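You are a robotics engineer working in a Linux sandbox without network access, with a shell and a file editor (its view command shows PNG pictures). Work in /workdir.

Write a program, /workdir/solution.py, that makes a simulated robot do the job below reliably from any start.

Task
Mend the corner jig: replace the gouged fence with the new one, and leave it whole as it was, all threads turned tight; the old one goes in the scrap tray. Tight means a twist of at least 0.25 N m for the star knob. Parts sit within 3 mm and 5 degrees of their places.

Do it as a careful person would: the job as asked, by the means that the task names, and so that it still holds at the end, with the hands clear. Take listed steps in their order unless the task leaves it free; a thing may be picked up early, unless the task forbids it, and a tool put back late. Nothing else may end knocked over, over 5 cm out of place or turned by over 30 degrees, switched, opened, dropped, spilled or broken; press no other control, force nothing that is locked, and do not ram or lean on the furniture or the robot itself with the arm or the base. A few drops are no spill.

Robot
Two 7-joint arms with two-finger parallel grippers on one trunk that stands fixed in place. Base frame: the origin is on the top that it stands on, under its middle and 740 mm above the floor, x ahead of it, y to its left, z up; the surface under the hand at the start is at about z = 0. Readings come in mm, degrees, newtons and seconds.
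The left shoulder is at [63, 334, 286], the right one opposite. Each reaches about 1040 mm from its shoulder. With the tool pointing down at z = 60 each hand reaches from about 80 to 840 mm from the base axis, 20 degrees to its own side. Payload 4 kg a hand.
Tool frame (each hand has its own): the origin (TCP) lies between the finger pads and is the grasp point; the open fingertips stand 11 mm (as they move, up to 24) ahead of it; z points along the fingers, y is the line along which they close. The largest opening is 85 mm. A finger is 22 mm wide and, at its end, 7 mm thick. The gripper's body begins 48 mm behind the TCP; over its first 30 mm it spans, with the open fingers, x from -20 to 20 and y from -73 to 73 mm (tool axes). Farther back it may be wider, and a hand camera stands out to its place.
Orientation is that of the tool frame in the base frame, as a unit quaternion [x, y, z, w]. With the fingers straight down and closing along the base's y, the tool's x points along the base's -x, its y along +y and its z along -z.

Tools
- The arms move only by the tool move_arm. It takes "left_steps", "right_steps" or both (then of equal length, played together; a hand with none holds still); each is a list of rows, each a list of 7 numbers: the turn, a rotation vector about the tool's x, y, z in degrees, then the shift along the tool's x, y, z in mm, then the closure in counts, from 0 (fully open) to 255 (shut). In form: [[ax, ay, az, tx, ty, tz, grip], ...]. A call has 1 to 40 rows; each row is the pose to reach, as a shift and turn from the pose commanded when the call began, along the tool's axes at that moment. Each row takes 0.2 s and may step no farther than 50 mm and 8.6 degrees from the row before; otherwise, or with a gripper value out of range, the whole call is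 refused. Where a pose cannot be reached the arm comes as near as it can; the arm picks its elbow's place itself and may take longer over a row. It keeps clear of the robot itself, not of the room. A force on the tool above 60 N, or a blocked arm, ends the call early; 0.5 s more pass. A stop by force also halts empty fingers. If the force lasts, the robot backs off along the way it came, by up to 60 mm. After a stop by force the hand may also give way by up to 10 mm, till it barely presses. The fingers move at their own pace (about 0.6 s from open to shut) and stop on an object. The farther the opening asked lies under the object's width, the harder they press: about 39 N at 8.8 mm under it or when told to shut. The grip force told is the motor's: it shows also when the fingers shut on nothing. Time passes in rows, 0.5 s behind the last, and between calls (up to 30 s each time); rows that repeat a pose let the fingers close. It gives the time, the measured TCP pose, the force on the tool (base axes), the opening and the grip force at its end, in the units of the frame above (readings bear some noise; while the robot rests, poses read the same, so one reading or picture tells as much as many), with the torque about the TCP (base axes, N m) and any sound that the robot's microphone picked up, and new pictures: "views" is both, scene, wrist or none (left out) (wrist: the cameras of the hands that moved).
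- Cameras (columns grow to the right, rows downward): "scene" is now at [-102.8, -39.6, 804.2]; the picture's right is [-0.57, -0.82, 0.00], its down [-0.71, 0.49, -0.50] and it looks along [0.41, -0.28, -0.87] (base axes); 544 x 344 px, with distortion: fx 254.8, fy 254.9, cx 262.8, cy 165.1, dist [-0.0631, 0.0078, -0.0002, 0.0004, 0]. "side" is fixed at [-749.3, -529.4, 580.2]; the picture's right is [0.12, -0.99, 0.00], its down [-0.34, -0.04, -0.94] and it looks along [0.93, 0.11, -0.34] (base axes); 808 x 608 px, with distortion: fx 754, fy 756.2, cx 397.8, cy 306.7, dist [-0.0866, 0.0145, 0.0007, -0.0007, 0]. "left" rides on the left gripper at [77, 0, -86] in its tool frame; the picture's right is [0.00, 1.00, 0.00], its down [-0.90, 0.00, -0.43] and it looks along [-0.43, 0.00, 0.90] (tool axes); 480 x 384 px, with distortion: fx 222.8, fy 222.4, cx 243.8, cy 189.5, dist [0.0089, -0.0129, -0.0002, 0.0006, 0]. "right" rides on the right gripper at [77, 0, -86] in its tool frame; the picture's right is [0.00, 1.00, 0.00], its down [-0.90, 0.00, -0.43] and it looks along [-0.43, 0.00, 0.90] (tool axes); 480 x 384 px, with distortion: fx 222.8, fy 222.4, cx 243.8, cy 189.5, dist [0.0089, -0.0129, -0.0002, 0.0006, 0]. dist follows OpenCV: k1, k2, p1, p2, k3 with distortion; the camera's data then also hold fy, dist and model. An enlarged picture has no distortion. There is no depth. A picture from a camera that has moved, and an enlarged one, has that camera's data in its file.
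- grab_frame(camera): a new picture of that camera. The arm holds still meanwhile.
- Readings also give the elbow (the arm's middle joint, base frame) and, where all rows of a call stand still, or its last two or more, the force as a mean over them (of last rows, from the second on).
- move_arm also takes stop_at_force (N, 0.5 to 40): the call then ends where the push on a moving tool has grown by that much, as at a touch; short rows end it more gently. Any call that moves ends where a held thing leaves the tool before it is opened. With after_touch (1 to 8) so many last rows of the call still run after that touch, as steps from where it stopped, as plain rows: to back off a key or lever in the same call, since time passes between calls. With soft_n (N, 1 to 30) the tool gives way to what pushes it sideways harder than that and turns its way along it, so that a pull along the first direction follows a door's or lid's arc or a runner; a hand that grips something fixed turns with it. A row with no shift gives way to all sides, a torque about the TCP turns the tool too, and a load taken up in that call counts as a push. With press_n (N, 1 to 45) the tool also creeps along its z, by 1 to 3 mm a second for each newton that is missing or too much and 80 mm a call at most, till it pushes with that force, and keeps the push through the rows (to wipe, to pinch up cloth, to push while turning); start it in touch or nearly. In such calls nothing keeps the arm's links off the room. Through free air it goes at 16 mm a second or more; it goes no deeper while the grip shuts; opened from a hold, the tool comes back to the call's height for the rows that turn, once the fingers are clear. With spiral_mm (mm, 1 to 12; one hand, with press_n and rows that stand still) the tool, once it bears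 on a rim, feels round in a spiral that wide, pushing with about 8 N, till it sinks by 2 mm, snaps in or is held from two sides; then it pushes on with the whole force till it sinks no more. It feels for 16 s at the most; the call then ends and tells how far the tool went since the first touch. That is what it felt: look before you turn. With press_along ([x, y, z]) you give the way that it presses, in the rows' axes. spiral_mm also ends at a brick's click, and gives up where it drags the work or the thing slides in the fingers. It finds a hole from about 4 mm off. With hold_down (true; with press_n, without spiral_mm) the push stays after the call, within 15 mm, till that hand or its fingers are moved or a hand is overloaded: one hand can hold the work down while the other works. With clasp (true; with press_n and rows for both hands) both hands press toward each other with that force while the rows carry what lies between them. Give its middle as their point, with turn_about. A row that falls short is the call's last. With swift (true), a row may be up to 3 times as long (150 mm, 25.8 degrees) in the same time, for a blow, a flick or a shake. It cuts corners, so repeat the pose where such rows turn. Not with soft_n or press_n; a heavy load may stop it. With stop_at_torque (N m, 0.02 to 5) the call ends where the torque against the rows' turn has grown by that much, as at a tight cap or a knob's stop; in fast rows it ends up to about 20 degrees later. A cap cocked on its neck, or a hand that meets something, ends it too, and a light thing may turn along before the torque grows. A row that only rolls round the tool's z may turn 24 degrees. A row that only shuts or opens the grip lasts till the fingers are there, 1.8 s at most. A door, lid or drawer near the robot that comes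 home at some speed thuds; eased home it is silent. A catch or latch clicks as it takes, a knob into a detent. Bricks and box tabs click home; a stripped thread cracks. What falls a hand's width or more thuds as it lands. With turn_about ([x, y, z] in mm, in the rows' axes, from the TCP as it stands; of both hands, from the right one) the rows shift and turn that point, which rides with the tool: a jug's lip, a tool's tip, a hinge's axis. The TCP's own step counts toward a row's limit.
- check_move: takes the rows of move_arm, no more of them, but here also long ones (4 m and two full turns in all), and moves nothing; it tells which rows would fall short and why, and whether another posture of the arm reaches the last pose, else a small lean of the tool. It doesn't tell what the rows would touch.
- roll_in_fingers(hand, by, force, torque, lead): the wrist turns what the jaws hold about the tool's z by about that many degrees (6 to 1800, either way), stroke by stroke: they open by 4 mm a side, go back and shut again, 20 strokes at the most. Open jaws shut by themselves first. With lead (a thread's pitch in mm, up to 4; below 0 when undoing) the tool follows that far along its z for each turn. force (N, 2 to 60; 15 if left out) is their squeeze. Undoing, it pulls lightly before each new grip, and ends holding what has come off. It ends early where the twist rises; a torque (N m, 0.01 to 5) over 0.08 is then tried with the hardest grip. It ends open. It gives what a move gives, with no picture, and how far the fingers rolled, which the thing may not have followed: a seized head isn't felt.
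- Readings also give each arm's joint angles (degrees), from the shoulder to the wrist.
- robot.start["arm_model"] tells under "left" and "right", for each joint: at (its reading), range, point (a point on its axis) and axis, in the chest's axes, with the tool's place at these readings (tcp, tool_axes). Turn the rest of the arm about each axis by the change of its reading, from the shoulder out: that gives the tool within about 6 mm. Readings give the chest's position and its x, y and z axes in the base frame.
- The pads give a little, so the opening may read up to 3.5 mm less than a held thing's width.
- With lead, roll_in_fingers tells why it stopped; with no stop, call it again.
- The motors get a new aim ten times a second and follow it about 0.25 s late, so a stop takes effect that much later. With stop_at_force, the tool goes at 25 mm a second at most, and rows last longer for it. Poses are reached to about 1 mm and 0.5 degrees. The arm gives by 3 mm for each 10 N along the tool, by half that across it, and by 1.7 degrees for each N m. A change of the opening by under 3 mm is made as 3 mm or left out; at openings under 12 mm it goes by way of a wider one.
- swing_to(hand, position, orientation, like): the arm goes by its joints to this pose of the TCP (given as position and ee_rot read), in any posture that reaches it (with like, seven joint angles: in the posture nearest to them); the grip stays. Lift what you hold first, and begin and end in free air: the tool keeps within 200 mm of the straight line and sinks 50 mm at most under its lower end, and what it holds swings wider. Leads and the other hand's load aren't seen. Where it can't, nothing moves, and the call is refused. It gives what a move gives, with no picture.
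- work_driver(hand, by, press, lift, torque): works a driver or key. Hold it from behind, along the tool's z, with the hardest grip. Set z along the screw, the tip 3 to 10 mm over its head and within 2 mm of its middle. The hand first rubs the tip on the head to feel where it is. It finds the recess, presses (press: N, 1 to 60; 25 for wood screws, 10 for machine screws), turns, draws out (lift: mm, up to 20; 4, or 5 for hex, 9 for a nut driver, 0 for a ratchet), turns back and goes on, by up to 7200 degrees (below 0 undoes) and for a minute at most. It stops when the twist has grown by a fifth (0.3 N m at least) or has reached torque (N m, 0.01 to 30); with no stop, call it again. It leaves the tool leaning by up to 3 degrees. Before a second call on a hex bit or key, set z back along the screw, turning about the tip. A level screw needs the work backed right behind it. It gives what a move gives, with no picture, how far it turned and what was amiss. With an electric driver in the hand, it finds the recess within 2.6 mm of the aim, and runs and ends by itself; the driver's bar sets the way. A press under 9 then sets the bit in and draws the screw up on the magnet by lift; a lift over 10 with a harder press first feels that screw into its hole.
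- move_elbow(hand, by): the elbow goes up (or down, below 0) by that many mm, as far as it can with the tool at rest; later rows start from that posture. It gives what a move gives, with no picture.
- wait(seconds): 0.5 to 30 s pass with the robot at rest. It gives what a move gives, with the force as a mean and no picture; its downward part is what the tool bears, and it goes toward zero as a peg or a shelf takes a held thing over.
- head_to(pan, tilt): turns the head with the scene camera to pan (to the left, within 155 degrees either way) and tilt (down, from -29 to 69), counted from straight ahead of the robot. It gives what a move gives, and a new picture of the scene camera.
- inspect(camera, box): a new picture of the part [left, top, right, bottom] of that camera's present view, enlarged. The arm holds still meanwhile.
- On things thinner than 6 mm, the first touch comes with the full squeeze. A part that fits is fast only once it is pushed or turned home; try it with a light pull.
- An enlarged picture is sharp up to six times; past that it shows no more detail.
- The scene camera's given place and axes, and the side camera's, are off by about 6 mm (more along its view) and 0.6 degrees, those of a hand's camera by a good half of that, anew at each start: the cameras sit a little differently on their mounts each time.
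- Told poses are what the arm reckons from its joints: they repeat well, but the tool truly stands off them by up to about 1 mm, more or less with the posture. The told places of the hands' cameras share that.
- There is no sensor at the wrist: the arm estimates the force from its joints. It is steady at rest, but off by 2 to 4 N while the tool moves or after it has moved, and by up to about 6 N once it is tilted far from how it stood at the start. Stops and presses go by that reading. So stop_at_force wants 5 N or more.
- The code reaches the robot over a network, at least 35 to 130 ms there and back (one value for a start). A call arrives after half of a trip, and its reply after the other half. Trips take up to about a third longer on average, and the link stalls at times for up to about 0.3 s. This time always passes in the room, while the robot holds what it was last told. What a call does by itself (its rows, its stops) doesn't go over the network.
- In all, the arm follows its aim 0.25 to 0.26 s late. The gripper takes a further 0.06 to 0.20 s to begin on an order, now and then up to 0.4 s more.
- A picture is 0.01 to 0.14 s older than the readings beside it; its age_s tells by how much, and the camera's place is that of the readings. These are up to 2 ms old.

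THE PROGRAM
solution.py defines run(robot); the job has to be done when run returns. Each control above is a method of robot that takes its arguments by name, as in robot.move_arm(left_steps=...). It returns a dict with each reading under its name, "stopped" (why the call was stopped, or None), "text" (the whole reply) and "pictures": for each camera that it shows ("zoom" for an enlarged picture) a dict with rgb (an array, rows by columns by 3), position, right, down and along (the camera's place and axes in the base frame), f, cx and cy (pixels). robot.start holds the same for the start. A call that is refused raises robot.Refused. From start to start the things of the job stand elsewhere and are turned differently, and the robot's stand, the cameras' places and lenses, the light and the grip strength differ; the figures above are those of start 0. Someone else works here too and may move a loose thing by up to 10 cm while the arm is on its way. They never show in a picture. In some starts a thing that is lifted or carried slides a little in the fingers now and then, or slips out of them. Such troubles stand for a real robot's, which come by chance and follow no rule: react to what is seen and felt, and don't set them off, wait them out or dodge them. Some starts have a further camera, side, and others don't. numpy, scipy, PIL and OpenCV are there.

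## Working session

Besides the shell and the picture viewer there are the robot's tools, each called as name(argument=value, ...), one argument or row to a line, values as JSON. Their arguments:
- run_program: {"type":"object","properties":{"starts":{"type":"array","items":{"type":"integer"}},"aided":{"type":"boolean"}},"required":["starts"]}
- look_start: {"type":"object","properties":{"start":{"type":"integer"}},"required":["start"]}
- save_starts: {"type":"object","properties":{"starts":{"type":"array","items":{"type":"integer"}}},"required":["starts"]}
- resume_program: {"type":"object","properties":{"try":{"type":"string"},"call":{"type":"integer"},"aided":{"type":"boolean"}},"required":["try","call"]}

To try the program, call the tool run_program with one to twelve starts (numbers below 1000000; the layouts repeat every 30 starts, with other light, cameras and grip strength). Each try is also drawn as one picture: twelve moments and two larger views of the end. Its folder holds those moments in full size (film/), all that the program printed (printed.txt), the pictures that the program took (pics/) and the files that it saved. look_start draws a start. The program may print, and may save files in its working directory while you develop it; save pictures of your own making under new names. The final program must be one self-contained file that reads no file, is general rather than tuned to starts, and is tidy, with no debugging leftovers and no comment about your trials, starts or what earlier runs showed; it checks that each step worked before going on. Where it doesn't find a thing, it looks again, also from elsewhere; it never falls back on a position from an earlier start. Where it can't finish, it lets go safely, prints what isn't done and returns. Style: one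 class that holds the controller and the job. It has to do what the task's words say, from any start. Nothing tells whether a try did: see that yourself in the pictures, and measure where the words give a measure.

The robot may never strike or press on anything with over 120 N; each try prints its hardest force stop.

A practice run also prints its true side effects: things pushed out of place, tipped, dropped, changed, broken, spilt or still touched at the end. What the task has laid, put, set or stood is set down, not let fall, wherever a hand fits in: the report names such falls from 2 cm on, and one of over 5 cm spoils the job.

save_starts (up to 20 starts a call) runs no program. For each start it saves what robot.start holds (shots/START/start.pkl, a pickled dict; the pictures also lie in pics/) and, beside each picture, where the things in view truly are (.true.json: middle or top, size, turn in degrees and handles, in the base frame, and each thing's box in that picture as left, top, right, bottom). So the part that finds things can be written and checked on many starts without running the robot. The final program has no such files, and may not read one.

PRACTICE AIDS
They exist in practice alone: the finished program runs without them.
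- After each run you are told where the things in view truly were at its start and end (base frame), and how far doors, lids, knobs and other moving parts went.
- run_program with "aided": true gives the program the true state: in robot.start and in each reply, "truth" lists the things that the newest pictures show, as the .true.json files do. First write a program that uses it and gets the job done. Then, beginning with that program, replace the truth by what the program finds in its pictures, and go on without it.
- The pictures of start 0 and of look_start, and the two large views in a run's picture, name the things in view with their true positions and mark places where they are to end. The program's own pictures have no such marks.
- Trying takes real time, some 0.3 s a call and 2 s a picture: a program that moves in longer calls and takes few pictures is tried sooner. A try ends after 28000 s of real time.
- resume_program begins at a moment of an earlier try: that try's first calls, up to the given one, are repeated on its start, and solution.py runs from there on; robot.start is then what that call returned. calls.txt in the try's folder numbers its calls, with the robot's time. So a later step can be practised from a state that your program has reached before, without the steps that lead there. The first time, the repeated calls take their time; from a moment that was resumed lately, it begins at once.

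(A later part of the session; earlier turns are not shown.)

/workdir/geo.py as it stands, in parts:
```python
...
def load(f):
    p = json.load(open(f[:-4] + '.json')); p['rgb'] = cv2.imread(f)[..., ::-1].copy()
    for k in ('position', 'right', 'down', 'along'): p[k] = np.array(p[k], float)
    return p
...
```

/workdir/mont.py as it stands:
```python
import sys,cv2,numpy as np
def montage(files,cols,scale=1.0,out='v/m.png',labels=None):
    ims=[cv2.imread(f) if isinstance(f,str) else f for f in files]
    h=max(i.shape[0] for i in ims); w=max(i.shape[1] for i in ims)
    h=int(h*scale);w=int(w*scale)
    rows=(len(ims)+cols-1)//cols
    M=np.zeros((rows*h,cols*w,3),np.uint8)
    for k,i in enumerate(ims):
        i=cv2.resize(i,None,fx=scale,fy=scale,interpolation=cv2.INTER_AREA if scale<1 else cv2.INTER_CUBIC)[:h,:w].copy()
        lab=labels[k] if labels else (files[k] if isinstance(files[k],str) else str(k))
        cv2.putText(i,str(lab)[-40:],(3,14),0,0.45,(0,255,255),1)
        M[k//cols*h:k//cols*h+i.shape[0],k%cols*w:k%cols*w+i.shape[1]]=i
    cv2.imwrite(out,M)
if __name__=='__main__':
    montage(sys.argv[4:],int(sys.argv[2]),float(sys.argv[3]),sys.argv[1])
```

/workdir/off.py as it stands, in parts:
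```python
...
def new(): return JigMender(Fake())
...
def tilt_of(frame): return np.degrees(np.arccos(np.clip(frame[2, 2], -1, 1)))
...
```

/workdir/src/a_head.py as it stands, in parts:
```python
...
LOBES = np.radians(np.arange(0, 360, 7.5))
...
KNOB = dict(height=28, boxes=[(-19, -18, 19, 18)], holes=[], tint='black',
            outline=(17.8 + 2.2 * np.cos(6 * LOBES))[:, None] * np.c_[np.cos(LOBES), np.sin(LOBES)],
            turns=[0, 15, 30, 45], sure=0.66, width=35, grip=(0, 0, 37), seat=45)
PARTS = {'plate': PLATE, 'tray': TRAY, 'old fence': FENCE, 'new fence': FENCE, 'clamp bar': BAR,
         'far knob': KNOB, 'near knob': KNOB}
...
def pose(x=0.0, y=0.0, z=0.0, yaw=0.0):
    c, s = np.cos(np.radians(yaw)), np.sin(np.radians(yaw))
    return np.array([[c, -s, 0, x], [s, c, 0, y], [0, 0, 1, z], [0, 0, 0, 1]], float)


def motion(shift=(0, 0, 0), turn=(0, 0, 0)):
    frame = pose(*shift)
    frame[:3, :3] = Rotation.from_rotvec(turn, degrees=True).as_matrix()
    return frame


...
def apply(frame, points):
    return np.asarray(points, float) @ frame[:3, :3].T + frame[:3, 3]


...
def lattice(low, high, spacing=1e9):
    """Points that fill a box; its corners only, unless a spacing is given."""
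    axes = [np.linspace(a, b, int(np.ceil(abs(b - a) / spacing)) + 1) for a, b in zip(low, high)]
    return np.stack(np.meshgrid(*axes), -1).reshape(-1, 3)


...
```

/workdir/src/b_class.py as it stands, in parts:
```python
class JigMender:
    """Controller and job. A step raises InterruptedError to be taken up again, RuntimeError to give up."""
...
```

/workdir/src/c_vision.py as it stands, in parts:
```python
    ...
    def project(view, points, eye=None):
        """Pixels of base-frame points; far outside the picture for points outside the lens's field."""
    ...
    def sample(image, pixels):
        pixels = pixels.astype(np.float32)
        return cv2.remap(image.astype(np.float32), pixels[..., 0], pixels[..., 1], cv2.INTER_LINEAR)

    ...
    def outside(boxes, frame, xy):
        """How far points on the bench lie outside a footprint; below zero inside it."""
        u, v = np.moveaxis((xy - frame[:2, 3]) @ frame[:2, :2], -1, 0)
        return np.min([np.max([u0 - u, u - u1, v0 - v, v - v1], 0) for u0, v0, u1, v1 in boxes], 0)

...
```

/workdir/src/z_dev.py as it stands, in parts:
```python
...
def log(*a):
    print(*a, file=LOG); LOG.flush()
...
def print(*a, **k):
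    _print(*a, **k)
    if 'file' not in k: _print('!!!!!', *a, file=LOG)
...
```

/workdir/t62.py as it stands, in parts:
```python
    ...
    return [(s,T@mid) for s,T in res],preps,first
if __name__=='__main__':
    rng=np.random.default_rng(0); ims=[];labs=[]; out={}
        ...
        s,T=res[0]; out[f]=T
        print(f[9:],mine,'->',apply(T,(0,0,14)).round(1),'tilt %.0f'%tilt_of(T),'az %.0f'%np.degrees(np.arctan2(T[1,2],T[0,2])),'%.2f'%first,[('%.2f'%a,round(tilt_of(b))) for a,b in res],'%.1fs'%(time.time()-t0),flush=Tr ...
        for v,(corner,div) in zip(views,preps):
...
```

run_program(
  starts=[5,7,10,12,14,19,23,27],
  aided=true,
)

```text
start 5: the program crashed; ended at 337 s after 204 calls; force stops 0; side effects: fj knob0 is still touched; picture: runs/034_start5/film.png
truly, at the start (base frame, mm): new fence middle [230.0, -112.0, 9.0], turned -102.0 degrees; clamp bar middle [391.0, -402.0, 40.0], turned -45.0 degrees; star knob middle [469.0, -414.0, 59.0], turned -45.0 degrees; star knob middle [313.0, -383.0, 59.0], turned -45.0 degrees; gouged fence middle [393.0, -417.0, 26.0], turned -45.0 degrees; scrap tray top [609.0, -608.0, 4.0], turned -45.0 degrees; jig plate middle [397.0, -424.0, 26.0], turned -45.0 degrees; jig leaflet middle [611.0, -296.0, 133.0], turned -42.0 degrees; scrap tray middle [609.0, -608.0, 18.0], turned -45.0 degrees
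truly, at the end (base frame, mm): new fence middle [230.0, -112.0, 9.0], turned -102.0 degrees; clamp bar middle [391.0, -402.0, 40.0], turned -45.0 degrees; star knob middle [379.0, -483.0, 104.0], turned -164.0 degrees; star knob middle [313.0, -383.0, 59.0], turned -45.0 degrees; gouged fence middle [393.0, -417.0, 26.0], turned -45.0 degrees; scrap tray top [609.0, -608.0, 4.0], turned -45.0 degrees; jig plate middle [397.0, -424.0, 26.0], turned -45.0 degrees; jig leaflet middle [611.0, -296.0, 133.0], turned -42.0 degrees; scrap tray middle [609.0, -608.0, 18.0], turned -45.0 degrees
RESULT 0 (434.0, -479.0, 34.0, -78.0, 90) plate [ 67. -12.  34.] call 136
RESULT 1 (412.0, -626.0, 17.0, -146.0, 90) plate [ 155. -132.   17.] call 163
RESULT 2 (427.0, -595.0, 17.0, -74.0, 90) plate [144. -99.  17.] call 190
Traceback (most recent call last):
  File "solution.py", line 1353, in run
    m.travel(hand_pose(x, y, 100, dice.uniform(100, 190), dice.uniform(-30, 30) if trip else 25))
    ~~~~~~~~^^^^^^^^^^^^^^^^^^^^^^^^^^^^^^^^^^^^^^^^^^^^^^^^^^^^^^^^^^^^^^^^^^^^^^^^^^^^^^^^^^^^^
  File "solution.py", line 659, in travel
    raise InterruptedError(f'the hand did not arrive ({stopped})')
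InterruptedError: the hand did not arrive (out of reach)

start 7: the program ran to its end; ended at 540 s after 330 calls; force stops 0; side effects: none; picture: runs/034_start7/film.png
truly, at the start (base frame, mm): new fence middle [194.0, -172.0, 9.0], turned -66.0 degrees; clamp bar middle [427.0, -437.0, 40.0], turned -45.0 degrees; star knob middle [505.0, -450.0, 59.0], turned -45.0 degrees; star knob middle [349.0, -418.0, 59.0], turned -45.0 degrees; gouged fence middle [429.0, -452.0, 26.0], turned -45.0 degrees; scrap tray top [644.0, -643.0, 4.0], turned -45.0 degrees; jig plate middle [432.0, -459.0, 26.0], turned -45.0 degrees; scrap tray middle [644.0, -643.0, 18.0], turned -45.0 degrees; jig leaflet middle [677.0, -314.0, 133.0], turned -38.0 degrees
truly, at the end (base frame, mm): new fence middle [194.0, -172.0, 9.0], turned -66.0 degrees; clamp bar middle [427.0, -437.0, 40.0], turned -45.0 degrees; star knob middle [436.0, -547.0, 34.0], turned -122.0 degrees; star knob middle [349.0, -418.0, 59.0], turned -45.0 degrees; gouged fence middle [429.0, -452.0, 26.0], turned -45.0 degrees; scrap tray top [644.0, -643.0, 4.0], turned -45.0 degrees; jig plate middle [432.0, -459.0, 26.0], turned -45.0 degrees; scrap tray middle [644.0, -643.0, 18.0], turned -45.0 degrees; jig leaflet middle [677.0, -314.0, 133.0], turned -38.0 degrees
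RESULT 0 (432.0, -531.0, 34.0, -111.0, 90) plate [ 51. -51.  34.] call 137
RESULT 1 (432.0, -530.0, 34.0, -111.0, 90) plate [ 50. -50.  34.] call 164
RESULT 2 (433.0, -530.0, 34.0, -111.0, 90) plate [ 51. -50.  34.] call 191
RESULT 3 (433.0, -540.0, 34.0, -122.0, 90) plate [ 58. -57.  34.] call 212
RESULT 4 (435.0, -541.0, 34.0, -122.0, 90) plate [ 60. -56.  34.] call 233
RESULT 5 (434.0, -546.0, 34.0, -122.0, 90) plate [ 63. -60.  34.] call 254
RESULT 6 (434.0, -546.0, 34.0, -122.0, 90) plate [ 63. -60.  34.] call 275
RESULT 7 (434.0, -546.0, 34.0, -122.0, 90) plate [ 63. -60.  34.] call 296
RESULT 8 (434.0, -546.0, 34.0, -122.0, 90) plate [ 63. -60.  34.] call 317

start 10: the program ran to its end; ended at 348 s after 222 calls; force stops 0; side effects: none; picture: runs/034_start10/film.png
truly, at the start (base frame, mm): new fence middle [186.0, -195.0, 9.0], turned -85.0 degrees; clamp bar middle [356.0, -367.0, 40.0], turned -45.0 degrees; star knob middle [434.0, -379.0, 59.0], turned -45.0 degrees; star knob middle [278.0, -347.0, 59.0], turned -45.0 degrees; gouged fence middle [358.0, -381.0, 26.0], turned -45.0 degrees; scrap tray top [573.0, -572.0, 4.0], turned -45.0 degrees; jig plate middle [361.0, -388.0, 26.0], turned -45.0 degrees; jig leaflet middle [614.0, -271.0, 133.0], turned -41.0 degrees; scrap tray middle [573.0, -572.0, 18.0], turned -45.0 degrees
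truly, at the end (base frame, mm): new fence middle [186.0, -195.0, 9.0], turned -85.0 degrees; clamp bar middle [356.0, -366.0, 40.0], turned -45.0 degrees; star knob middle [371.0, -394.0, 32.0], turned 99.0 degrees; star knob middle [278.0, -347.0, 59.0], turned -45.0 degrees; gouged fence middle [358.0, -380.0, 26.0], turned -45.0 degrees; scrap tray top [573.0, -572.0, 4.0], turned -45.0 degrees; jig plate middle [361.0, -387.0, 26.0], turned -45.0 degrees; jig leaflet middle [614.0, -271.0, 133.0], turned -41.0 degrees; scrap tray middle [573.0, -572.0, 18.0], turned -45.0 degrees
RESULT 0 (349.0, -433.0, 31.0, -86.0, 0) plate [ 23. -40.  31.] call 138
RESULT 1 (449.0, -670.0, 14.0, 124.0, 180) plate [ 262. -137.   14.] call 165
RESULT 2 (381.0, -600.0, 15.0, 169.0, 59) plate [ 164. -135.   15.] call 192
RESULT 3 (371.0, -394.0, 32.0, 99.0, 58) plate [11.  3. 32.] call 213

start 12: the program crashed; ended at 427 s after 265 calls; force stops 0; side effects: none; picture: runs/034_start12/film.png
truly, at the start (base frame, mm): new fence middle [152.0, -140.0, 9.0], turned 136.0 degrees; clamp bar middle [356.0, -367.0, 40.0], turned -45.0 degrees; star knob middle [434.0, -379.0, 59.0], turned -45.0 degrees; star knob middle [278.0, -347.0, 59.0], turned -45.0 degrees; gouged fence middle [358.0, -381.0, 26.0], turned -45.0 degrees; scrap tray top [573.0, -572.0, 4.0], turned -45.0 degrees; scrap tray middle [573.0, -572.0, 18.0], turned -45.0 degrees; jig plate middle [361.0, -388.0, 26.0], turned -45.0 degrees; jig leaflet middle [633.0, -277.0, 133.0], turned -55.0 degrees
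truly, at the end (base frame, mm): new fence middle [152.0, -140.0, 9.0], turned 136.0 degrees; clamp bar middle [356.0, -366.0, 40.0], turned -44.0 degrees; star knob middle [431.0, -519.0, 17.0], turned 53.0 degrees; star knob middle [278.0, -347.0, 59.0], turned -44.0 degrees; gouged fence middle [358.0, -380.0, 26.0], turned -44.0 degrees; scrap tray top [574.0, -573.0, 4.0], turned -45.0 degrees; jig plate middle [362.0, -387.0, 26.0], turned -44.0 degrees; scrap tray middle [574.0, -573.0, 18.0], turned -45.0 degrees; jig leaflet middle [633.0, -277.0, 133.0], turned -55.0 degrees
RESULT 0 (412.0, -422.0, 34.0, -37.0, 90) plate [60. 11. 34.] call 135
RESULT 1 (373.0, -541.0, 15.0, 61.0, 58) plate [ 116. -100.   15.] call 162
RESULT 2 (354.0, -592.0, 15.0, 17.0, 58) plate [ 139. -150.   15.] call 189
RESULT 3 (407.0, -429.0, 34.0, 6.0, 90) plate [61.  3. 34.] call 210
RESULT 4 (315.0, -547.0, 15.0, 54.0, 59) plate [  79. -145.   15.] call 231
RESULT 5 (415.0, -535.0, 17.0, 40.0, 90) plate [142. -66.  17.] call 252
Traceback (most recent call last):
  File "solution.py", line 1353, in run
    m.travel(hand_pose(x, y, 100, dice.uniform(100, 190), dice.uniform(-30, 30) if trip else 25))
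    ~~~~~~~~^^^^^^^^^^^^^^^^^^^^^^^^^^^^^^^^^^^^^^^^^^^^^^^^^^^^^^^^^^^^^^^^^^^^^^^^^^^^^^^^^^^^^
  File "solution.py", line 659, in travel
    raise InterruptedError(f'the hand did not arrive ({stopped})')
InterruptedError: the hand did not arrive (out of reach)

start 14: the program ran to its end; ended at 431 s after 263 calls; force stops 0; side effects: none; picture: runs/034_start14/film.png
truly, at the start (base frame, mm): new fence middle [209.0, -24.0, 9.0], turned 156.0 degrees; clamp bar middle [356.0, -367.0, 40.0], turned -45.0 degrees; star knob middle [434.0, -379.0, 59.0], turned -45.0 degrees; star knob middle [278.0, -347.0, 59.0], turned -45.0 degrees; gouged fence middle [358.0, -381.0, 26.0], turned -45.0 degrees; scrap tray top [573.0, -572.0, 4.0], turned -45.0 degrees; scrap tray middle [573.0, -572.0, 18.0], turned -45.0 degrees; jig plate middle [361.0, -388.0, 26.0], turned -45.0 degrees; jig leaflet middle [649.0, -248.0, 133.0], turned -53.0 degrees
truly, at the end (base frame, mm): new fence middle [209.0, -24.0, 9.0], turned 156.0 degrees; clamp bar middle [356.0, -366.0, 40.0], turned -45.0 degrees; star knob middle [373.0, -549.0, 14.0], turned -4.0 degrees; star knob middle [278.0, -347.0, 59.0], turned -45.0 degrees; gouged fence middle [358.0, -381.0, 26.0], turned -45.0 degrees; scrap tray top [558.0, -572.0, 4.0], turned -45.0 degrees; jig plate middle [361.0, -388.0, 26.0], turned -45.0 degrees; scrap tray middle [558.0, -572.0, 18.0], turned -45.0 degrees; jig leaflet middle [649.0, -248.0, 133.0], turned -53.0 degrees
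RESULT 0 (369.0, -394.0, 32.0, -70.0, 58) plate [10.  2. 32.] call 134
RESULT 1 (300.0, -634.0, 14.0, 85.0, 180) plate [ 131. -217.   14.] call 161
RESULT 2 (364.0, -546.0, 15.0, -2.0, 58) plate [ 114. -109.   15.] call 188
RESULT 3 (323.0, -437.0, 31.0, -125.0, 180) plate [  8. -61.  31.] call 209
RESULT 4 (355.0, -538.0, 14.0, -102.0, 180) plate [ 102. -110.   14.] call 230
RESULT 5 (384.0, -552.0, 14.0, -3.0, 180) plate [132. -99.  14.] call 251

start 19: the program ran to its end; ended at 530 s after 327 calls; force stops 0; side effects: none; picture: runs/034_start19/film.png
truly, at the start (base frame, mm): new fence middle [172.0, -196.0, 9.0], turned 173.0 degrees; clamp bar middle [427.0, -437.0, 40.0], turned -45.0 degrees; star knob middle [505.0, -450.0, 59.0], turned -45.0 degrees; star knob middle [349.0, -418.0, 59.0], turned -45.0 degrees; gouged fence middle [429.0, -452.0, 26.0], turned -45.0 degrees; scrap tray top [644.0, -643.0, 4.0], turned -45.0 degrees; jig plate middle [432.0, -459.0, 26.0], turned -45.0 degrees; jig leaflet middle [585.0, -208.0, 133.0], turned -61.0 degrees; scrap tray middle [644.0, -643.0, 18.0], turned -45.0 degrees
truly, at the end (base frame, mm): new fence middle [172.0, -196.0, 9.0], turned 173.0 degrees; clamp bar middle [427.0, -437.0, 40.0], turned -45.0 degrees; star knob middle [452.0, -534.0, 34.0], turned -88.0 degrees; star knob middle [349.0, -418.0, 59.0], turned -45.0 degrees; gouged fence middle [429.0, -451.0, 26.0], turned -45.0 degrees; jig plate middle [432.0, -458.0, 26.0], turned -45.0 degrees; scrap tray middle [644.0, -643.0, 18.0], turned -45.0 degrees; jig leaflet middle [585.0, -208.0, 133.0], turned -61.0 degrees
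RESULT 0 (448.0, -538.0, 34.0, -87.0, 90) plate [ 67. -45.  34.] call 134
RESULT 1 (448.0, -537.0, 34.0, -87.0, 90) plate [ 66. -44.  34.] call 161
RESULT 2 (450.0, -537.0, 34.0, -87.0, 90) plate [ 68. -42.  34.] call 188
RESULT 3 (449.0, -536.0, 34.0, -87.0, 90) plate [ 66. -42.  34.] call 209
RESULT 4 (450.0, -537.0, 34.0, -87.0, 90) plate [ 68. -42.  34.] call 230
RESULT 5 (449.0, -537.0, 34.0, -87.0, 90) plate [ 67. -43.  34.] call 251
RESULT 6 (450.0, -534.0, 34.0, -89.0, 90) plate [ 66. -40.  34.] call 272
RESULT 7 (450.0, -533.0, 34.0, -88.0, 90) plate [ 65. -40.  34.] call 293
RESULT 8 (451.0, -533.0, 34.0, -88.0, 90) plate [ 66. -39.  34.] call 314

start 23: the program ran to its end; ended at 247 s after 155 calls; force stops 0; side effects: none; picture: runs/034_start23/film.png
truly, at the start (base frame, mm): new fence middle [126.0, -113.0, 9.0], turned -97.0 degrees; clamp bar middle [356.0, -367.0, 40.0], turned -45.0 degrees; star knob middle [434.0, -379.0, 59.0], turned -45.0 degrees; star knob middle [278.0, -347.0, 59.0], turned -45.0 degrees; gouged fence middle [358.0, -381.0, 26.0], turned -45.0 degrees; scrap tray top [573.0, -572.0, 4.0], turned -45.0 degrees; jig leaflet middle [553.0, -225.0, 133.0], turned -40.0 degrees; scrap tray middle [573.0, -572.0, 18.0], turned -45.0 degrees; jig plate middle [361.0, -388.0, 26.0], turned -45.0 degrees
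truly, at the end (base frame, mm): new fence middle [126.0, -113.0, 9.0], turned -97.0 degrees; clamp bar middle [356.0, -367.0, 40.0], turned -45.0 degrees; star knob middle [327.0, -374.0, 31.0], turned -87.0 degrees; star knob middle [278.0, -347.0, 59.0], turned -45.0 degrees; gouged fence middle [358.0, -382.0, 26.0], turned -45.0 degrees; scrap tray top [573.0, -572.0, 4.0], turned -45.0 degrees; jig plate middle [361.0, -389.0, 26.0], turned -45.0 degrees; jig leaflet middle [553.0, -225.0, 133.0], turned -40.0 degrees; scrap tray middle [573.0, -572.0, 18.0], turned -45.0 degrees
RESULT 0 (327.0, -374.0, 31.0, -87.0, 0) plate [-34. -14.  31.] call 139

start 27: the program ran to its end; ended at 544 s after 329 calls; force stops 0; side effects: none; picture: runs/034_start27/film.png
truly, at the start (base frame, mm): new fence middle [243.0, -65.0, 9.0], turned 42.0 degrees; clamp bar middle [356.0, -367.0, 40.0], turned -45.0 degrees; star knob middle [434.0, -379.0, 59.0], turned -45.0 degrees; star knob middle [278.0, -347.0, 59.0], turned -45.0 degrees; gouged fence middle [358.0, -381.0, 26.0], turned -45.0 degrees; scrap tray top [573.0, -572.0, 4.0], turned -45.0 degrees; jig plate middle [361.0, -388.0, 26.0], turned -45.0 degrees; scrap tray middle [573.0, -572.0, 18.0], turned -45.0 degrees; jig leaflet middle [646.0, -267.0, 133.0], turned -49.0 degrees
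truly, at the end (base frame, mm): new fence middle [243.0, -65.0, 9.0], turned 42.0 degrees; clamp bar middle [356.0, -367.0, 40.0], turned -45.0 degrees; star knob middle [453.0, -493.0, 17.0], turned 52.0 degrees; star knob middle [278.0, -347.0, 59.0], turned -45.0 degrees; gouged fence middle [358.0, -381.0, 26.0], turned -45.0 degrees; jig plate middle [361.0, -388.0, 26.0], turned -45.0 degrees; scrap tray middle [574.0, -572.0, 18.0], turned -45.0 degrees; jig leaflet middle [646.0, -267.0, 133.0], turned -49.0 degrees
RESULT 0 (353.0, -381.0, 31.0, -121.0, 0) plate [-11.  -1.  31.] call 135
RESULT 1 (478.0, -782.0, 14.0, 178.0, 180) plate [ 361. -197.   14.] call 163
RESULT 2 (372.0, -582.0, 14.0, 73.0, 0) plate [ 144. -130.   14.] call 190
RESULT 3 (358.0, -450.0, 31.0, 70.0, 0) plate [ 41. -47.  31.] call 211
RESULT 4 (410.0, -644.0, 17.0, 99.0, 90) plate [ 215. -147.   17.] call 232
RESULT 5 (280.0, -563.0, 14.0, 22.0, 180) plate [  66. -182.   14.] call 253
RESULT 6 (454.0, -493.0, 17.0, 53.0, 90) plate [140.  -9.  17.] call 274
RESULT 7 (454.0, -493.0, 17.0, 53.0, 90) plate [140.  -9.  17.] call 295
RESULT 8 (455.0, -494.0, 17.0, 53.0, 90) plate [141.  -9.  17.] call 316
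```

```bash
cd /workdir && cat > t64.py <<'EOF'
from off import *
ims=[];labs=[]
for f in ['034_start5/drop_0','034_start5/drop_1','034_start12/drop_1','034_start10/drop_1']:
    views,close,zooms,mine,st=pickle.load(open(f'runs/{f}.pkl','rb'))
    for z in zooms:
        ims.append(np.uint8(np.clip(np.asarray(z['rgb'])[...,::-1]*1.3,0,255)));labs.append(f+' %d'%mine[4])
print({k:v for k,v in z.items() if k!='rgb'},ims[0].shape)
montage(ims,4,400/ims[0].shape[0],'v/m.png',labs)
EOF
python3 t64.py
```

```text
{'position': array([ 407.3, -716.9,  176.7]), 'right': array([-0.8,  0.6,  0. ]), 'down': array([0.54, 0.72, 0.43]), 'along': array([ 0.25,  0.35, -0.9 ]), 'f': 712.1, 'cx': 271.3, 'cy': 234.9, 'age_s': 0.024} (384, 480, 3)
```

View /workdir/v/m.png

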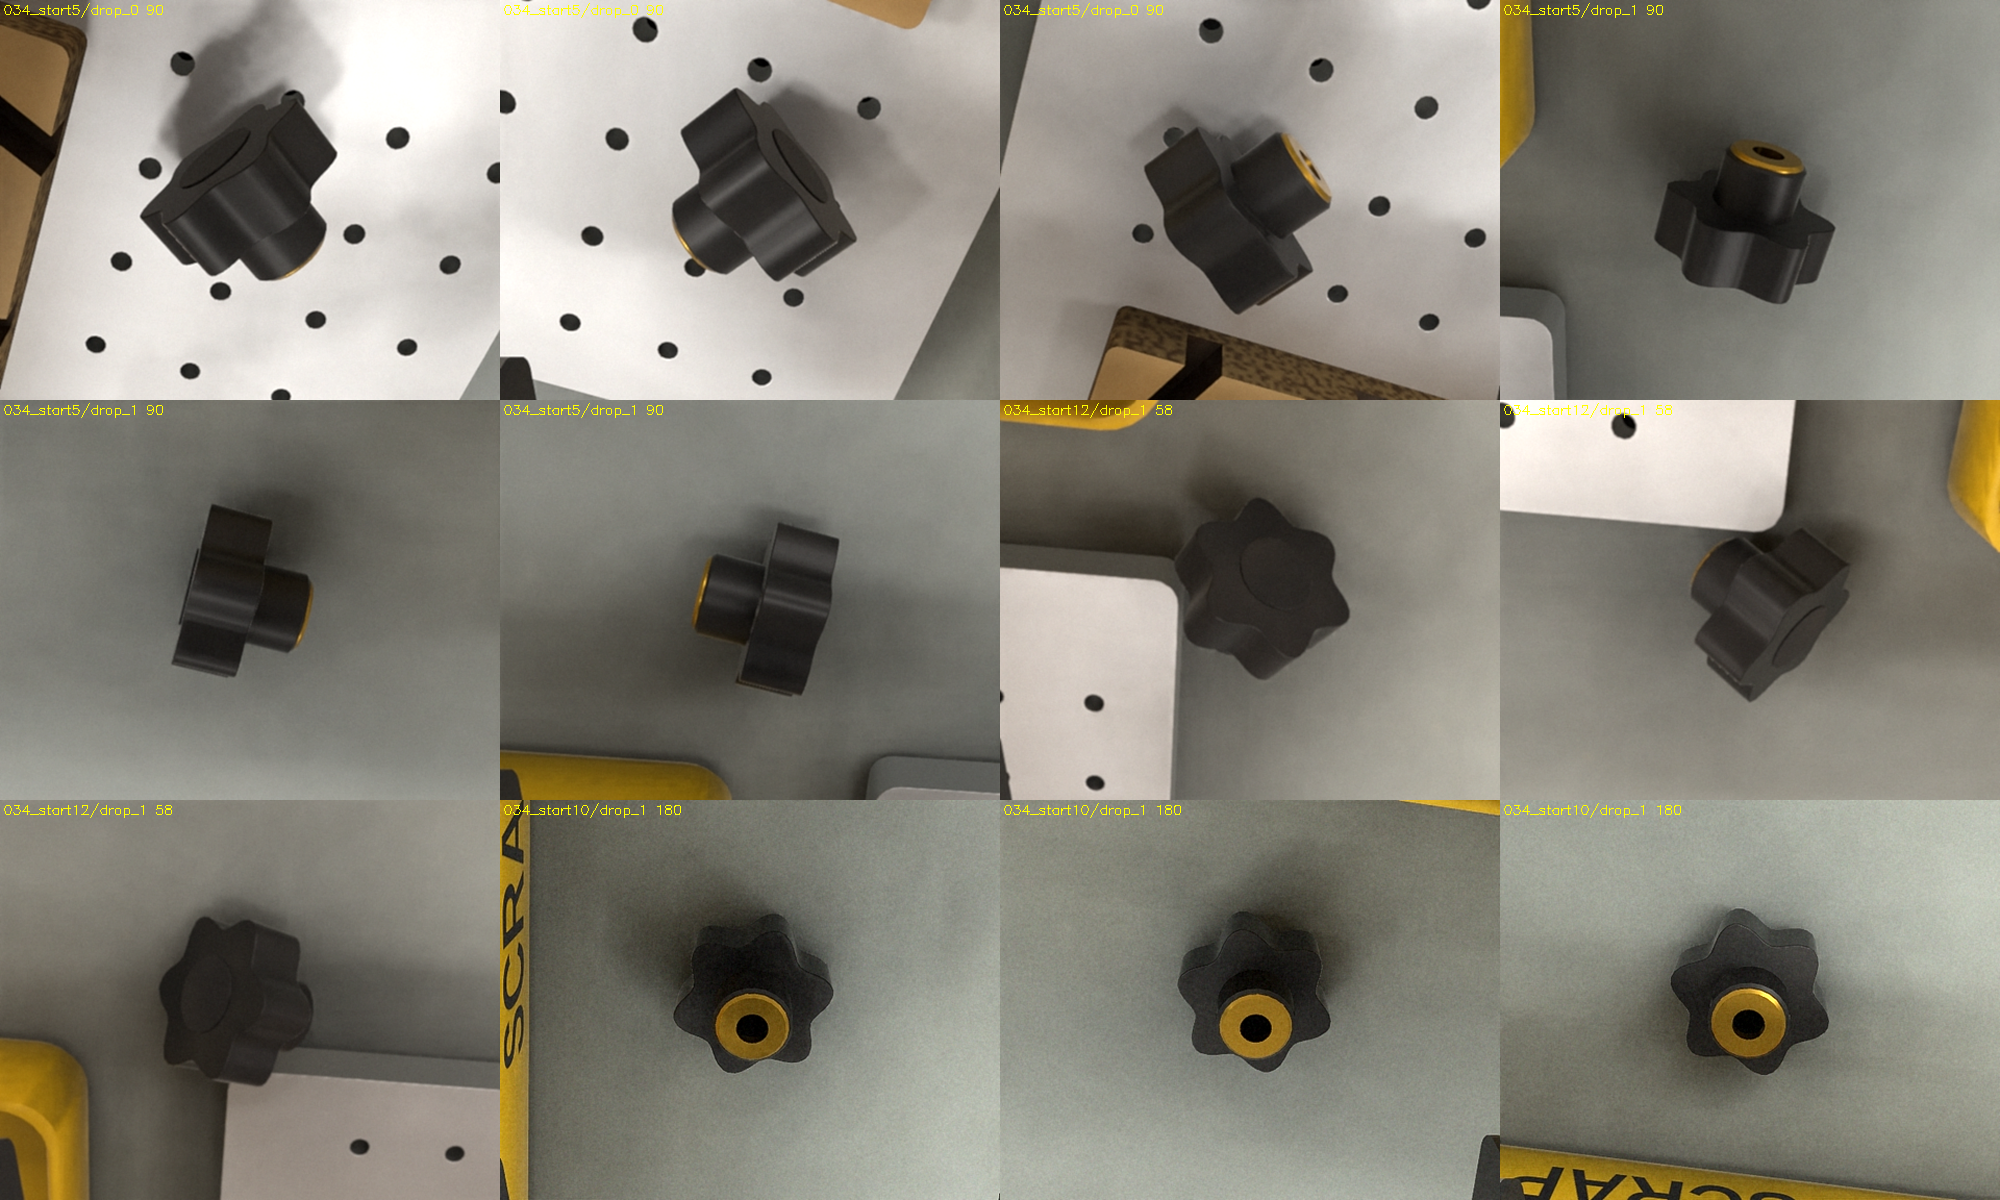

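```bash
cd /workdir && cat > t65.py <<'EOF'
from off import *
RING = np.c_[np.cos(LOBES), np.sin(LOBES), 0 * LOBES][::4]
def drum(radius, low, high, at=(0,0)):
    return np.r_[radius * RING + (*at, low), radius * RING + (*at, high)]
def shapes(boss=9, under=14, top=27.5, brass=8.3, core=15.8, lobe=4):
    spokes=[apply(pose(yaw=y), np.r_[drum(lobe,under,top,(19.7-lobe,0)), drum(lobe,under,top,(lobe-19.7,0)), drum(9,under,top)]) for y in (0,60,120)]
    return spokes+[drum(core,under,top), drum(boss,0,under)], brass*RING
SH=shapes()
N=int(sys.argv[4]) if len(sys.argv)>4 else 64
EPS=float(sys.argv[1]); BIG=float(sys.argv[2]); WHICH=sys.argv[3]
def prep(view, centre, blur=1.2):
    c=JigMender.project(view,centre)
    corner=np.round(c-N)
    grid=np.stack(np.meshgrid(np.arange(4*N),np.arange(4*N)),-1)/2+corner
    light=np.log(JigMender.sample(view['rgb'].max(2),grid)+4)
    light=cv2.GaussianBlur(light,(0,0),blur)-cv2.GaussianBlur(light,(0,0),BIG)
    gy,gx=np.gradient(light)
    w=JigMender.sample(view['clear'],grid)/np.sqrt(gx*gx+gy*gy+EPS**2)
    return corner,(np.gradient(gx*w,axis=1)+np.gradient(gy*w,axis=0)).astype(np.float32)
def render(view,corner,frame,SH=SH):
    mask=np.zeros((4*N,4*N),np.uint8)
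    for pts in SH[0]:
        px=(JigMender.project(view,apply(frame,pts))-corner)*2*16
        cv2.fillConvexPoly(mask,cv2.convexHull(px.astype(np.int32)),1,shift=4)
    if apply(inv(frame),view['eye'][:3,3])[2]<0:
        px=(JigMender.project(view,apply(frame,SH[1]))-corner)*2*16
        cv2.fillConvexPoly(mask,px.astype(np.int32),0,shift=4)
    return mask
def length(mask):
    return sum(cv2.arcLength(c,True) for c in cv2.findContours(mask,cv2.RETR_LIST,cv2.CHAIN_APPROX_SIMPLE)[0])+1
def score(views,preps,frame,SH=SH):
    s=0
    for view,(corner,div) in zip(views,preps):
        mask=render(view,corner,frame,SH)
        s+=div[mask>0].sum()/length(mask)
    return s/len(views)
mid=pose(z=-18)
def climb(views,preps,best,sizes,rng,SH=SH):
    f=lambda T:score(views,preps,T@mid,SH)
    sb=f(best)
    for size in sizes:
        d=rng.normal(size=6)*size*(1,1,1,3,3,3)*(rng.random(6)<0.5)
        T=best@motion(d[:3],d[3:]); s=f(T)
        if s>sb: best,sb=T,s
    return sb,best
ALL=np.concatenate(SH[0])
def ground(m,xy):
    z=np.zeros(len(xy))
    for n,T in m.at.items():
        if PARTS[n] is not KNOB:
            z=np.maximum(z,np.where(m.outside(PARTS[n]['boxes'],T,xy)<0,4 if n=='tray' else T[2,3]+PARTS[n]['height'],0))
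    return z
def search(m,views,centre,rng,SH=SH):
    turns=[motion(turn=(0,a,0))@pose(yaw=y) for a in (0,180) for y in range(0,60,10)]
    turns+=[pose(yaw=y)@motion(turn=(a,0,0)) for y in range(0,360,10) for a in (59,90)]
    spots=lattice((centre[0]-24,centre[1]-24,0),(centre[0]+24,centre[1]+24,0),1)
    spots[:,2]=ground(m,spots[:,:2])
    centre=spots[len(spots)//2]+(0,0,16)
    preps=[prep(v,centre) for v in views]
    res=[]
    for turn in turns:
        total=0
        S=spots-(0,0,apply(turn@mid,ALL)[:,2].min())
        for v,(corner,div) in zip(views,preps):
            sh=((JigMender.project(v,S)-JigMender.project(v,centre))*2+2*N)[None]
            mask=render(v,corner,pose(*centre)@turn@mid,SH)
            total=total+JigMender.sample(cv2.filter2D(div,-1,mask.astype(np.float32)/length(mask),borderType=cv2.BORDER_CONSTANT),sh)
        res.append((total.max()/len(views),pose(*S[total.argmax()])@turn))
    res.sort(key=lambda r:-r[0])
    first=res[0]
    res=sorted((climb(views,preps,T,np.geomspace(1,0.3,100),rng,SH) for _,T in res[:4]),key=lambda r:-r[0])
    return [(s,T@mid) for s,T in res],preps,first
def samples():
    seen=[]
    for f in sorted(glob.glob('runs/03[24]_*/drop_*.pkl')):
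        d=pickle.load(open(f,'rb'))
        views,close,mine,st=(d[0],[],d[1],d[2]) if len(d)==3 else (d[0],d[1],d[3],d[4])
        if any(f[:15]==g[:15] and norm(np.subtract(mine[:3],o[:3]))<8 for g,o in seen): continue
        seen.append((f,mine)); m=new(); m.__dict__.update(st)
        yield f[7:-4].replace('_start','/').replace('/drop_','.'),m,views,close,mine
if __name__=='__main__':
    rng=np.random.default_rng(0); ims=[];labs=[]; ok=n=ok1=0
    for f,m,views,close,mine in samples():
        if WHICH=='close': views=close
        if len(views)<2: continue
        t0=time.time()
        res,preps,first=search(m,views,np.array(mine[:3])+rng.normal(0,6,3),rng)
        s,T=res[0]
        good=lambda T: abs(tilt_of(T)-mine[4])<15 and norm(apply(T,(0,0,14))-mine[:3])<6
        n+=1; ok+=good(T); ok1+=good(first[1]@mid)
        print(f,mine,'->',(apply(T,(0,0,14))-mine[:3]).round(1),'tilt %.0f'%tilt_of(T),'first %.2f %d'%(first[0],tilt_of(first[1])),[('%.2f'%a,round(tilt_of(b))) for a,b in res],'' if good(T) else 'BAD','' if good(first[1]@mid) else 'bad1',flush=True)
        if good(T) and good(first[1]@mid): continue
        for v,(corner,div) in list(zip(views,preps))[:3]+[(views[0],preps[0])]*(3-len(views)):
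            grid=np.stack(np.meshgrid(np.arange(4*N),np.arange(4*N)),-1)/2+corner
            im=np.uint8(np.clip(JigMender.sample(v['rgb'],grid)[...,::-1]*1.4,0,255)).copy()
            cs,_=cv2.findContours(np.uint8(render(v,corner,T)),cv2.RETR_LIST,cv2.CHAIN_APPROX_NONE)
            for c in cs:
                for p in c[::3,0]: im[p[1],p[0]]=(0,255,0)
            ims.append(im[N:3*N,N:3*N]);labs.append(f+' %d'%mine[4])
    print(ok,ok1,n)
    if ims: montage(ims,9,90/N,f'v/m_{WHICH}.png',labs)
EOF
export OMP_NUM_THREADS=1; python3 t65.py 0.01 4 far > v/far.txt & python3 t65.py 0.01 4 close 80 > v/close.txt; wait; cut -c1-170 v/far.txt; cut -c1-170 v/close.txt
```

```text
2/0.f0 (466.0, -473.0, 26.0, -22.0, 116) -> [15.  -9.7 -7.6] tilt 90 first 0.31 89 [('0.34', 90), ('0.33', 95), ('0.30', 61), ('0.29', 57)] BAD bad1
2/0.n0 (389.0, -471.0, 31.0, 38.0, 0) -> [ 0.1  0.4 -1.4] tilt 2 first 0.82 0 [('0.88', 2), ('0.88', 2), ('0.74', 51), ('0.72', 53)]  
2/0.n1 (378.0, -452.0, 31.0, 80.0, 0) -> [ 0.1 -0.7 -1. ] tilt 3 first 0.79 0 [('0.85', 3), ('0.84', 6), ('0.57', 43), ('0.20', 94)]  
2/0.n2 (413.0, -427.0, 31.0, 54.0, 180) -> [ 0.5  0.3 -0.9] tilt 179 first 0.59 180 [('0.76', 179), ('0.76', 179), ('0.42', 59), ('0.40', 55)]  
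2/13.f0 (530.0, -704.0, 17.0, 119.0, 90) -> [ 1.5  1.8 -0.3] tilt 87 first 0.39 89 [('0.52', 87), ('0.44', 103), ('0.42', 87), ('0.40', 80)]  
2/2.f0 (431.0, -521.0, 17.0, -81.0, 79) -> [-2.  8. -2.] tilt 60 first 0.37 59 [('0.44', 60), ('0.43', 58), ('0.27', 92), ('0.25', 53)] BAD bad1
2/3.f0 (405.0, -613.0, 17.0, 89.0, 90) -> [ 1.1  1.4 -0.9] tilt 91 first 0.61 89 [('0.65', 91), ('0.48', 90), ('0.47', 90), ('0.35', 59)]  
2/3.n0 (333.0, -399.0, 31.0, 46.0, 0) -> [ 2.3 -0.6 -0.1] tilt 3 first 0.73 0 [('0.86', 3), ('0.86', 1), ('0.67', 50), ('0.67', 46)]  
2/3.n1 (355.0, -427.0, 31.0, 63.0, 0) -> [ 0.5 -0.1 -0.4] tilt 2 first 0.69 0 [('0.82', 2), ('0.82', 4), ('0.29', 54), ('0.26', 64)]  
2/3.n2 (344.0, -362.0, 34.0, 52.0, 90) -> [0.9 0.5 2. ] tilt 90 first 0.52 89 [('0.53', 90), ('0.33', 90), ('0.33', 87), ('0.31', 55)]  
2/5.f0 (468.0, -673.0, 14.0, 13.0, 0) -> [-0.2 -0.3  0.1] tilt 3 first 0.58 0 [('0.66', 3), ('0.66', 5), ('0.57', 47), ('0.50', 45)]  
2/5.n1 (442.0, -458.0, 31.0, 33.0, 180) -> [-0.8  0.  -1.1] tilt 178 first 0.59 180 [('0.87', 178), ('0.86', 178), ('0.26', 96), ('0.25', 92)]  
2/8.f0 (366.0, -655.0, 14.0, -170.0, 180) -> [0.6 0.9 0. ] tilt 175 first 0.68 180 [('0.81', 175), ('0.79', 175), ('0.78', 176), ('0.51', 90)]  
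2/8.n0 (400.0, -647.0, 14.0, 55.0, 180) -> [ 1.7  0.8 -0.2] tilt 178 first 0.56 180 [('0.66', 178), ('0.63', 179), ('0.52', 59), ('0.47', 57)]  
4/10.0 (349.0, -433.0, 31.0, -86.0, 0) -> [-0.6  0.1 -0.7] tilt 2 first 0.73 0 [('0.88', 2), ('0.88', 2), ('0.67', 45), ('0.67', 45)]  
4/10.1 (449.0, -670.0, 14.0, 124.0, 180) -> [0.5 0.2 0.7] tilt 178 first 0.68 180 [('0.80', 178), ('0.77', 177), ('0.77', 175), ('0.35', 64)]  
4/10.2 (381.0, -600.0, 15.0, 169.0, 59) -> [-0.5  0.2  0.2] tilt 62 first 0.70 59 [('0.74', 62), ('0.74', 60), ('0.33', 64), ('0.22', 92)]  
4/10.3 (371.0, -394.0, 32.0, 99.0, 58) -> [-1.   0.2 -0.9] tilt 59 first 0.71 59 [('0.77', 59), ('0.77', 59), ('0.31', 65), ('0.28', 68)]  
4/12.0 (412.0, -422.0, 34.0, -37.0, 90) -> [ 0.2  1.3 -1. ] tilt 92 first 0.57 89 [('0.72', 92), ('0.71', 92), ('0.41', 88), ('0.37', 85)]  
4/12.1 (373.0, -541.0, 15.0, 61.0, 58) -> [ 1.   0.4 -0.5] tilt 54 first 0.69 59 [('0.72', 54), ('0.72', 54), ('0.57', 55), ('0.56', 4)]  
4/12.2 (354.0, -592.0, 15.0, 17.0, 58) -> [ 0.7 -0.2 -0.4] tilt 61 first 0.63 59 [('0.74', 61), ('0.74', 61), ('0.39', 95), ('0.38', 67)]  
4/12.3 (407.0, -429.0, 34.0, 6.0, 90) -> [-0.1  0.9 -3.4] tilt 91 first 0.57 89 [('0.74', 91), ('0.69', 90), ('0.41', 88), ('0.39', 93)]  
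4/12.4 (315.0, -547.0, 15.0, 54.0, 59) -> [ 0.6  0.3 -0.3] tilt 57 first 0.78 59 [('0.85', 57), ('0.82', 59), ('0.65', 1), ('0.59', 55)]  
4/12.5 (415.0, -535.0, 17.0, 40.0, 90) -> [ 3.3 -3.2 -0. ] tilt 64 first 0.43 89 [('0.50', 64), ('0.49', 92), ('0.47', 62), ('0.38', 85)] BAD 
4/14.1 (300.0, -634.0, 14.0, 85.0, 180) -> [-0.2  0.1 -0.3] tilt 178 first 0.61 180 [('0.84', 178), ('0.83', 179), ('0.48', 54), ('0.48', 63)]  
4/14.2 (364.0, -546.0, 15.0, -2.0, 58) -> [-0.6  0.4 -0.2] tilt 60 first 0.57 59 [('0.71', 60), ('0.71', 59), ('0.36', 86), ('0.28', 98)]  
4/14.3 (323.0, -437.0, 31.0, -125.0, 180) -> [ 0.1 -0.8 -0.3] tilt 178 first 0.65 180 [('0.87', 178), ('0.87', 177), ('0.40', 63), ('0.38', 59)]  
4/14.4 (355.0, -538.0, 14.0, -102.0, 180) -> [0.4 0.4 0.1] tilt 179 first 0.71 180 [('0.78', 179), ('0.77', 179), ('0.77', 179), ('0.40', 59)]  
4/14.5 (384.0, -552.0, 14.0, -3.0, 180) -> [ 0.  -0.6  1.1] tilt 178 first 0.58 180 [('0.66', 178), ('0.66', 178), ('0.66', 178), ('0.65', 179)]  
4/19.0 (448.0, -538.0, 34.0, -87.0, 90) -> [-0.8 -0.3 -2.4] tilt 93 first 0.52 89 [('0.77', 93), ('0.72', 91), ('0.44', 89), ('0.31', 79)]  
4/23.0 (327.0, -374.0, 31.0, -87.0, 0) -> [-0.1  0.9  0.5] tilt 3 first 0.52 0 [('0.55', 3), ('0.49', 47), ('0.44', 46), ('0.38', 90)]  
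4/27.0 (353.0, -381.0, 31.0, -121.0, 0) -> [ 0.1  0.2 -0.7] tilt 4 first 0.82 0 [('0.86', 4), ('0.85', 4), ('0.66', 52), ('0.64', 53)]  
4/27.1 (478.0, -782.0, 14.0, 178.0, 180) -> [ 0.9  0.7 -0.3] tilt 175 first 0.36 180 [('0.53', 175), ('0.53', 176), ('0.29', 80), ('0.28', 55)]  
4/27.2 (372.0, -582.0, 14.0, 73.0, 0) -> [2.  0.9 1.4] tilt 8 first 0.54 0 [('0.75', 8), ('0.75', 10), ('0.65', 38), ('0.42', 59)]  
4/27.3 (358.0, -450.0, 31.0, 70.0, 0) -> [ 0.8 -0.3 -0.7] tilt 3 first 0.85 0 [('0.87', 3), ('0.84', 7), ('0.64', 47), ('0.59', 51)]  
4/27.4 (410.0, -644.0, 17.0, 99.0, 90) -> [-0.2  0.2 -1.1] tilt 91 first 0.66 89 [('0.75', 91), ('0.75', 92), ('0.43', 91), ('0.39', 66)]  
4/27.5 (280.0, -563.0, 14.0, 22.0, 180) -> [-0.   0.3 -0.7] tilt 176 first 0.73 180 [('0.85', 176), ('0.84', 178), ('0.66', 58), ('0.56', 47)]  
4/27.6 (454.0, -493.0, 17.0, 53.0, 90) -> [ -5.  -10.7   0.4] tilt 88 first 0.38 89 [('0.47', 88), ('0.46', 90), ('0.37', 91), ('0.32', 59)] BAD bad1
4/5.0 (434.0, -479.0, 34.0, -78.0, 90) -> [-1.   0.3 -1.1] tilt 93 first 0.67 89 [('0.76', 93), ('0.70', 92), ('0.47', 88), ('0.38', 70)]  
4/5.1 (412.0, -626.0, 17.0, -146.0, 90) -> [-0.3  1.3  1.3] tilt 91 first 0.52 89 [('0.63', 91), ('0.61', 94), ('0.60', 88), ('0.59', 87)]  bad1
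4/5.2 (427.0, -595.0, 17.0, -74.0, 90) -> [-1.2  0.5  0.4] tilt 89 first 0.49 89 [('0.64', 89), ('0.62', 90), ('0.49', 92), ('0.49', 92)]  
4/7.0 (432.0, -531.0, 34.0, -111.0, 90) -> [ 1.1 -0.2  0.4] tilt 91 first 0.59 89 [('0.64', 91), ('0.52', 92), ('0.45', 48), ('0.44', 68)]  
4/7.3 (433.0, -540.0, 34.0, -122.0, 90) -> [ 0.6 -0.8  0.8] tilt 88 first 0.59 89 [('0.67', 88), ('0.51', 63), ('0.50', 91), ('0.49', 66)]  
39 39 43
4/10.0 (349.0, -433.0, 31.0, -86.0, 0) -> [-0.5  0.2 -0.6] tilt 1 first 0.44 0 [('0.71', 1), ('0.69', 1), ('0.16', 57), ('0.08', 61)]  
4/10.1 (449.0, -670.0, 14.0, 124.0, 180) -> [ 0.1 -0.3  0.4] tilt 178 first 0.35 180 [('0.62', 178), ('0.60', 179), ('0.18', 90), ('0.09', 91)]  
4/10.2 (381.0, -600.0, 15.0, 169.0, 59) -> [-0.6  0.7 -0.1] tilt 58 first 0.42 59 [('0.59', 58), ('0.22', 84), ('0.16', 50), ('0.15', 86)]  
4/10.3 (371.0, -394.0, 32.0, 99.0, 58) -> [-0.5  0.6  0.3] tilt 59 first 0.53 59 [('0.64', 59), ('0.26', 57), ('0.19', 94), ('0.17', 91)]  
4/12.0 (412.0, -422.0, 34.0, -37.0, 90) -> [ 0.3  0.9 -0.1] tilt 92 first 0.21 89 [('0.51', 92), ('0.20', 90), ('0.17', 49), ('0.12', 54)]  bad1
4/12.1 (373.0, -541.0, 15.0, 61.0, 58) -> [ 0.7  0.3 -1. ] tilt 55 first 0.51 59 [('0.61', 55), ('0.57', 58), ('0.28', 84), ('0.21', 47)]  
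4/12.2 (354.0, -592.0, 15.0, 17.0, 58) -> [ 0.9  0.4 -0.2] tilt 58 first 0.44 59 [('0.61', 58), ('0.61', 57), ('0.25', 90), ('0.22', 89)]  
4/12.3 (407.0, -429.0, 34.0, 6.0, 90) -> [ 0.   0.1 -0.4] tilt 92 first 0.38 89 [('0.60', 92), ('0.56', 91), ('0.41', 89), ('0.24', 60)]  
4/12.4 (315.0, -547.0, 15.0, 54.0, 59) -> [ 0.7  0.2 -0.5] tilt 59 first 0.43 59 [('0.66', 59), ('0.66', 57), ('0.23', 60), ('0.23', 58)]  
4/12.5 (415.0, -535.0, 17.0, 40.0, 90) -> [ 1.5 -1.6 -1.7] tilt 89 first 0.28 89 [('0.39', 89), ('0.34', 87), ('0.33', 89), ('0.16', 54)]  
4/14.1 (300.0, -634.0, 14.0, 85.0, 180) -> [-0.3  0.2  0.3] tilt 179 first 0.27 180 [('0.61', 179), ('0.59', 178), ('0.14', 91), ('0.13', 89)]  
4/14.2 (364.0, -546.0, 15.0, -2.0, 58) -> [ 0.4  0.6 -1.5] tilt 57 first 0.25 89 [('0.54', 57), ('0.28', 89), ('0.24', 91), ('0.20', 66)]  bad1
4/14.3 (323.0, -437.0, 31.0, -125.0, 180) -> [-25.1  20.9   1. ] tilt 62 first 0.25 59 [('0.30', 62), ('0.26', 61), ('0.21', 95), ('0.19', 56)] BAD bad1
4/14.4 (355.0, -538.0, 14.0, -102.0, 180) -> [0.2 0.1 0.4] tilt 177 first 0.33 180 [('0.52', 177), ('0.23', 49), ('0.18', 52), ('0.18', 89)]  
4/14.5 (384.0, -552.0, 14.0, -3.0, 180) -> [-0.5  0.2  0.2] tilt 178 first 0.38 180 [('0.57', 178), ('0.56', 179), ('0.23', 88), ('0.18', 88)]  
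4/19.0 (448.0, -538.0, 34.0, -87.0, 90) -> [-0.5 -0.4  0.5] tilt 90 first 0.42 89 [('0.59', 90), ('0.45', 89), ('0.41', 84), ('0.15', 55)]  
4/23.0 (327.0, -374.0, 31.0, -87.0, 0) -> [ 0.5 -0.2 -1.3] tilt 5 first 0.25 0 [('0.55', 5), ('0.22', 58), ('0.15', 53), ('0.13', 61)]  
4/27.0 (353.0, -381.0, 31.0, -121.0, 0) -> [ 0.7  0.5 -0.3] tilt 2 first 0.55 0 [('0.69', 2), ('0.19', 64), ('0.17', 88), ('0.15', 89)]  
4/27.1 (478.0, -782.0, 14.0, 178.0, 180) -> [ 0.1  0.1 -0.6] tilt 178 first 0.37 180 [('0.57', 178), ('0.56', 178), ('0.20', 90), ('0.16', 92)]  
4/27.2 (372.0, -582.0, 14.0, 73.0, 0) -> [0.5 0.6 0.1] tilt 2 first 0.49 0 [('0.68', 2), ('0.66', 4), ('0.16', 61), ('0.13', 2)]  
4/27.3 (358.0, -450.0, 31.0, 70.0, 0) -> [ 0.3 -0.  -0.7] tilt 1 first 0.61 0 [('0.71', 1), ('0.22', 4), ('0.19', 59), ('0.15', 89)]  
4/27.4 (410.0, -644.0, 17.0, 99.0, 90) -> [ 0.7  0.1 -0.4] tilt 84 first 0.48 89 [('0.50', 84), ('0.48', 85), ('0.47', 91), ('0.43', 90)]  
4/27.5 (280.0, -563.0, 14.0, 22.0, 180) -> [ 0.3 -0.2 -0.5] tilt 178 first 0.40 180 [('0.61', 178), ('0.58', 177), ('0.14', 93), ('0.12', 60)]  
4/27.6 (454.0, -493.0, 17.0, 53.0, 90) -> [-1.5  0.3 -0.5] tilt 82 first 0.22 59 [('0.34', 82), ('0.28', 94), ('0.26', 59), ('0.24', 90)]  bad1
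4/5.0 (434.0, -479.0, 34.0, -78.0, 90) -> [-1.6 -0.   1.2] tilt 90 first 0.44 89 [('0.56', 90), ('0.47', 89), ('0.17', 87), ('0.12', 57)]  
4/5.1 (412.0, -626.0, 17.0, -146.0, 90) -> [-0.4  0.3  0.5] tilt 90 first 0.28 89 [('0.48', 90), ('0.47', 90), ('0.37', 92), ('0.36', 91)]  
4/5.2 (427.0, -595.0, 17.0, -74.0, 90) -> [-0.3  0.4  0.6] tilt 89 first 0.23 89 [('0.49', 89), ('0.42', 88), ('0.42', 87), ('0.31', 62)]  
4/7.0 (432.0, -531.0, 34.0, -111.0, 90) -> [ 0.6 -0.5  0.2] tilt 89 first 0.51 89 [('0.55', 89), ('0.46', 88), ('0.21', 90), ('0.16', 86)]  
4/7.3 (433.0, -540.0, 34.0, -122.0, 90) -> [-0.4 -0.6  0.9] tilt 89 first 0.32 89 [('0.52', 89), ('0.20', 88), ('0.18', 5), ('0.15', 60)]  
28 25 29
```

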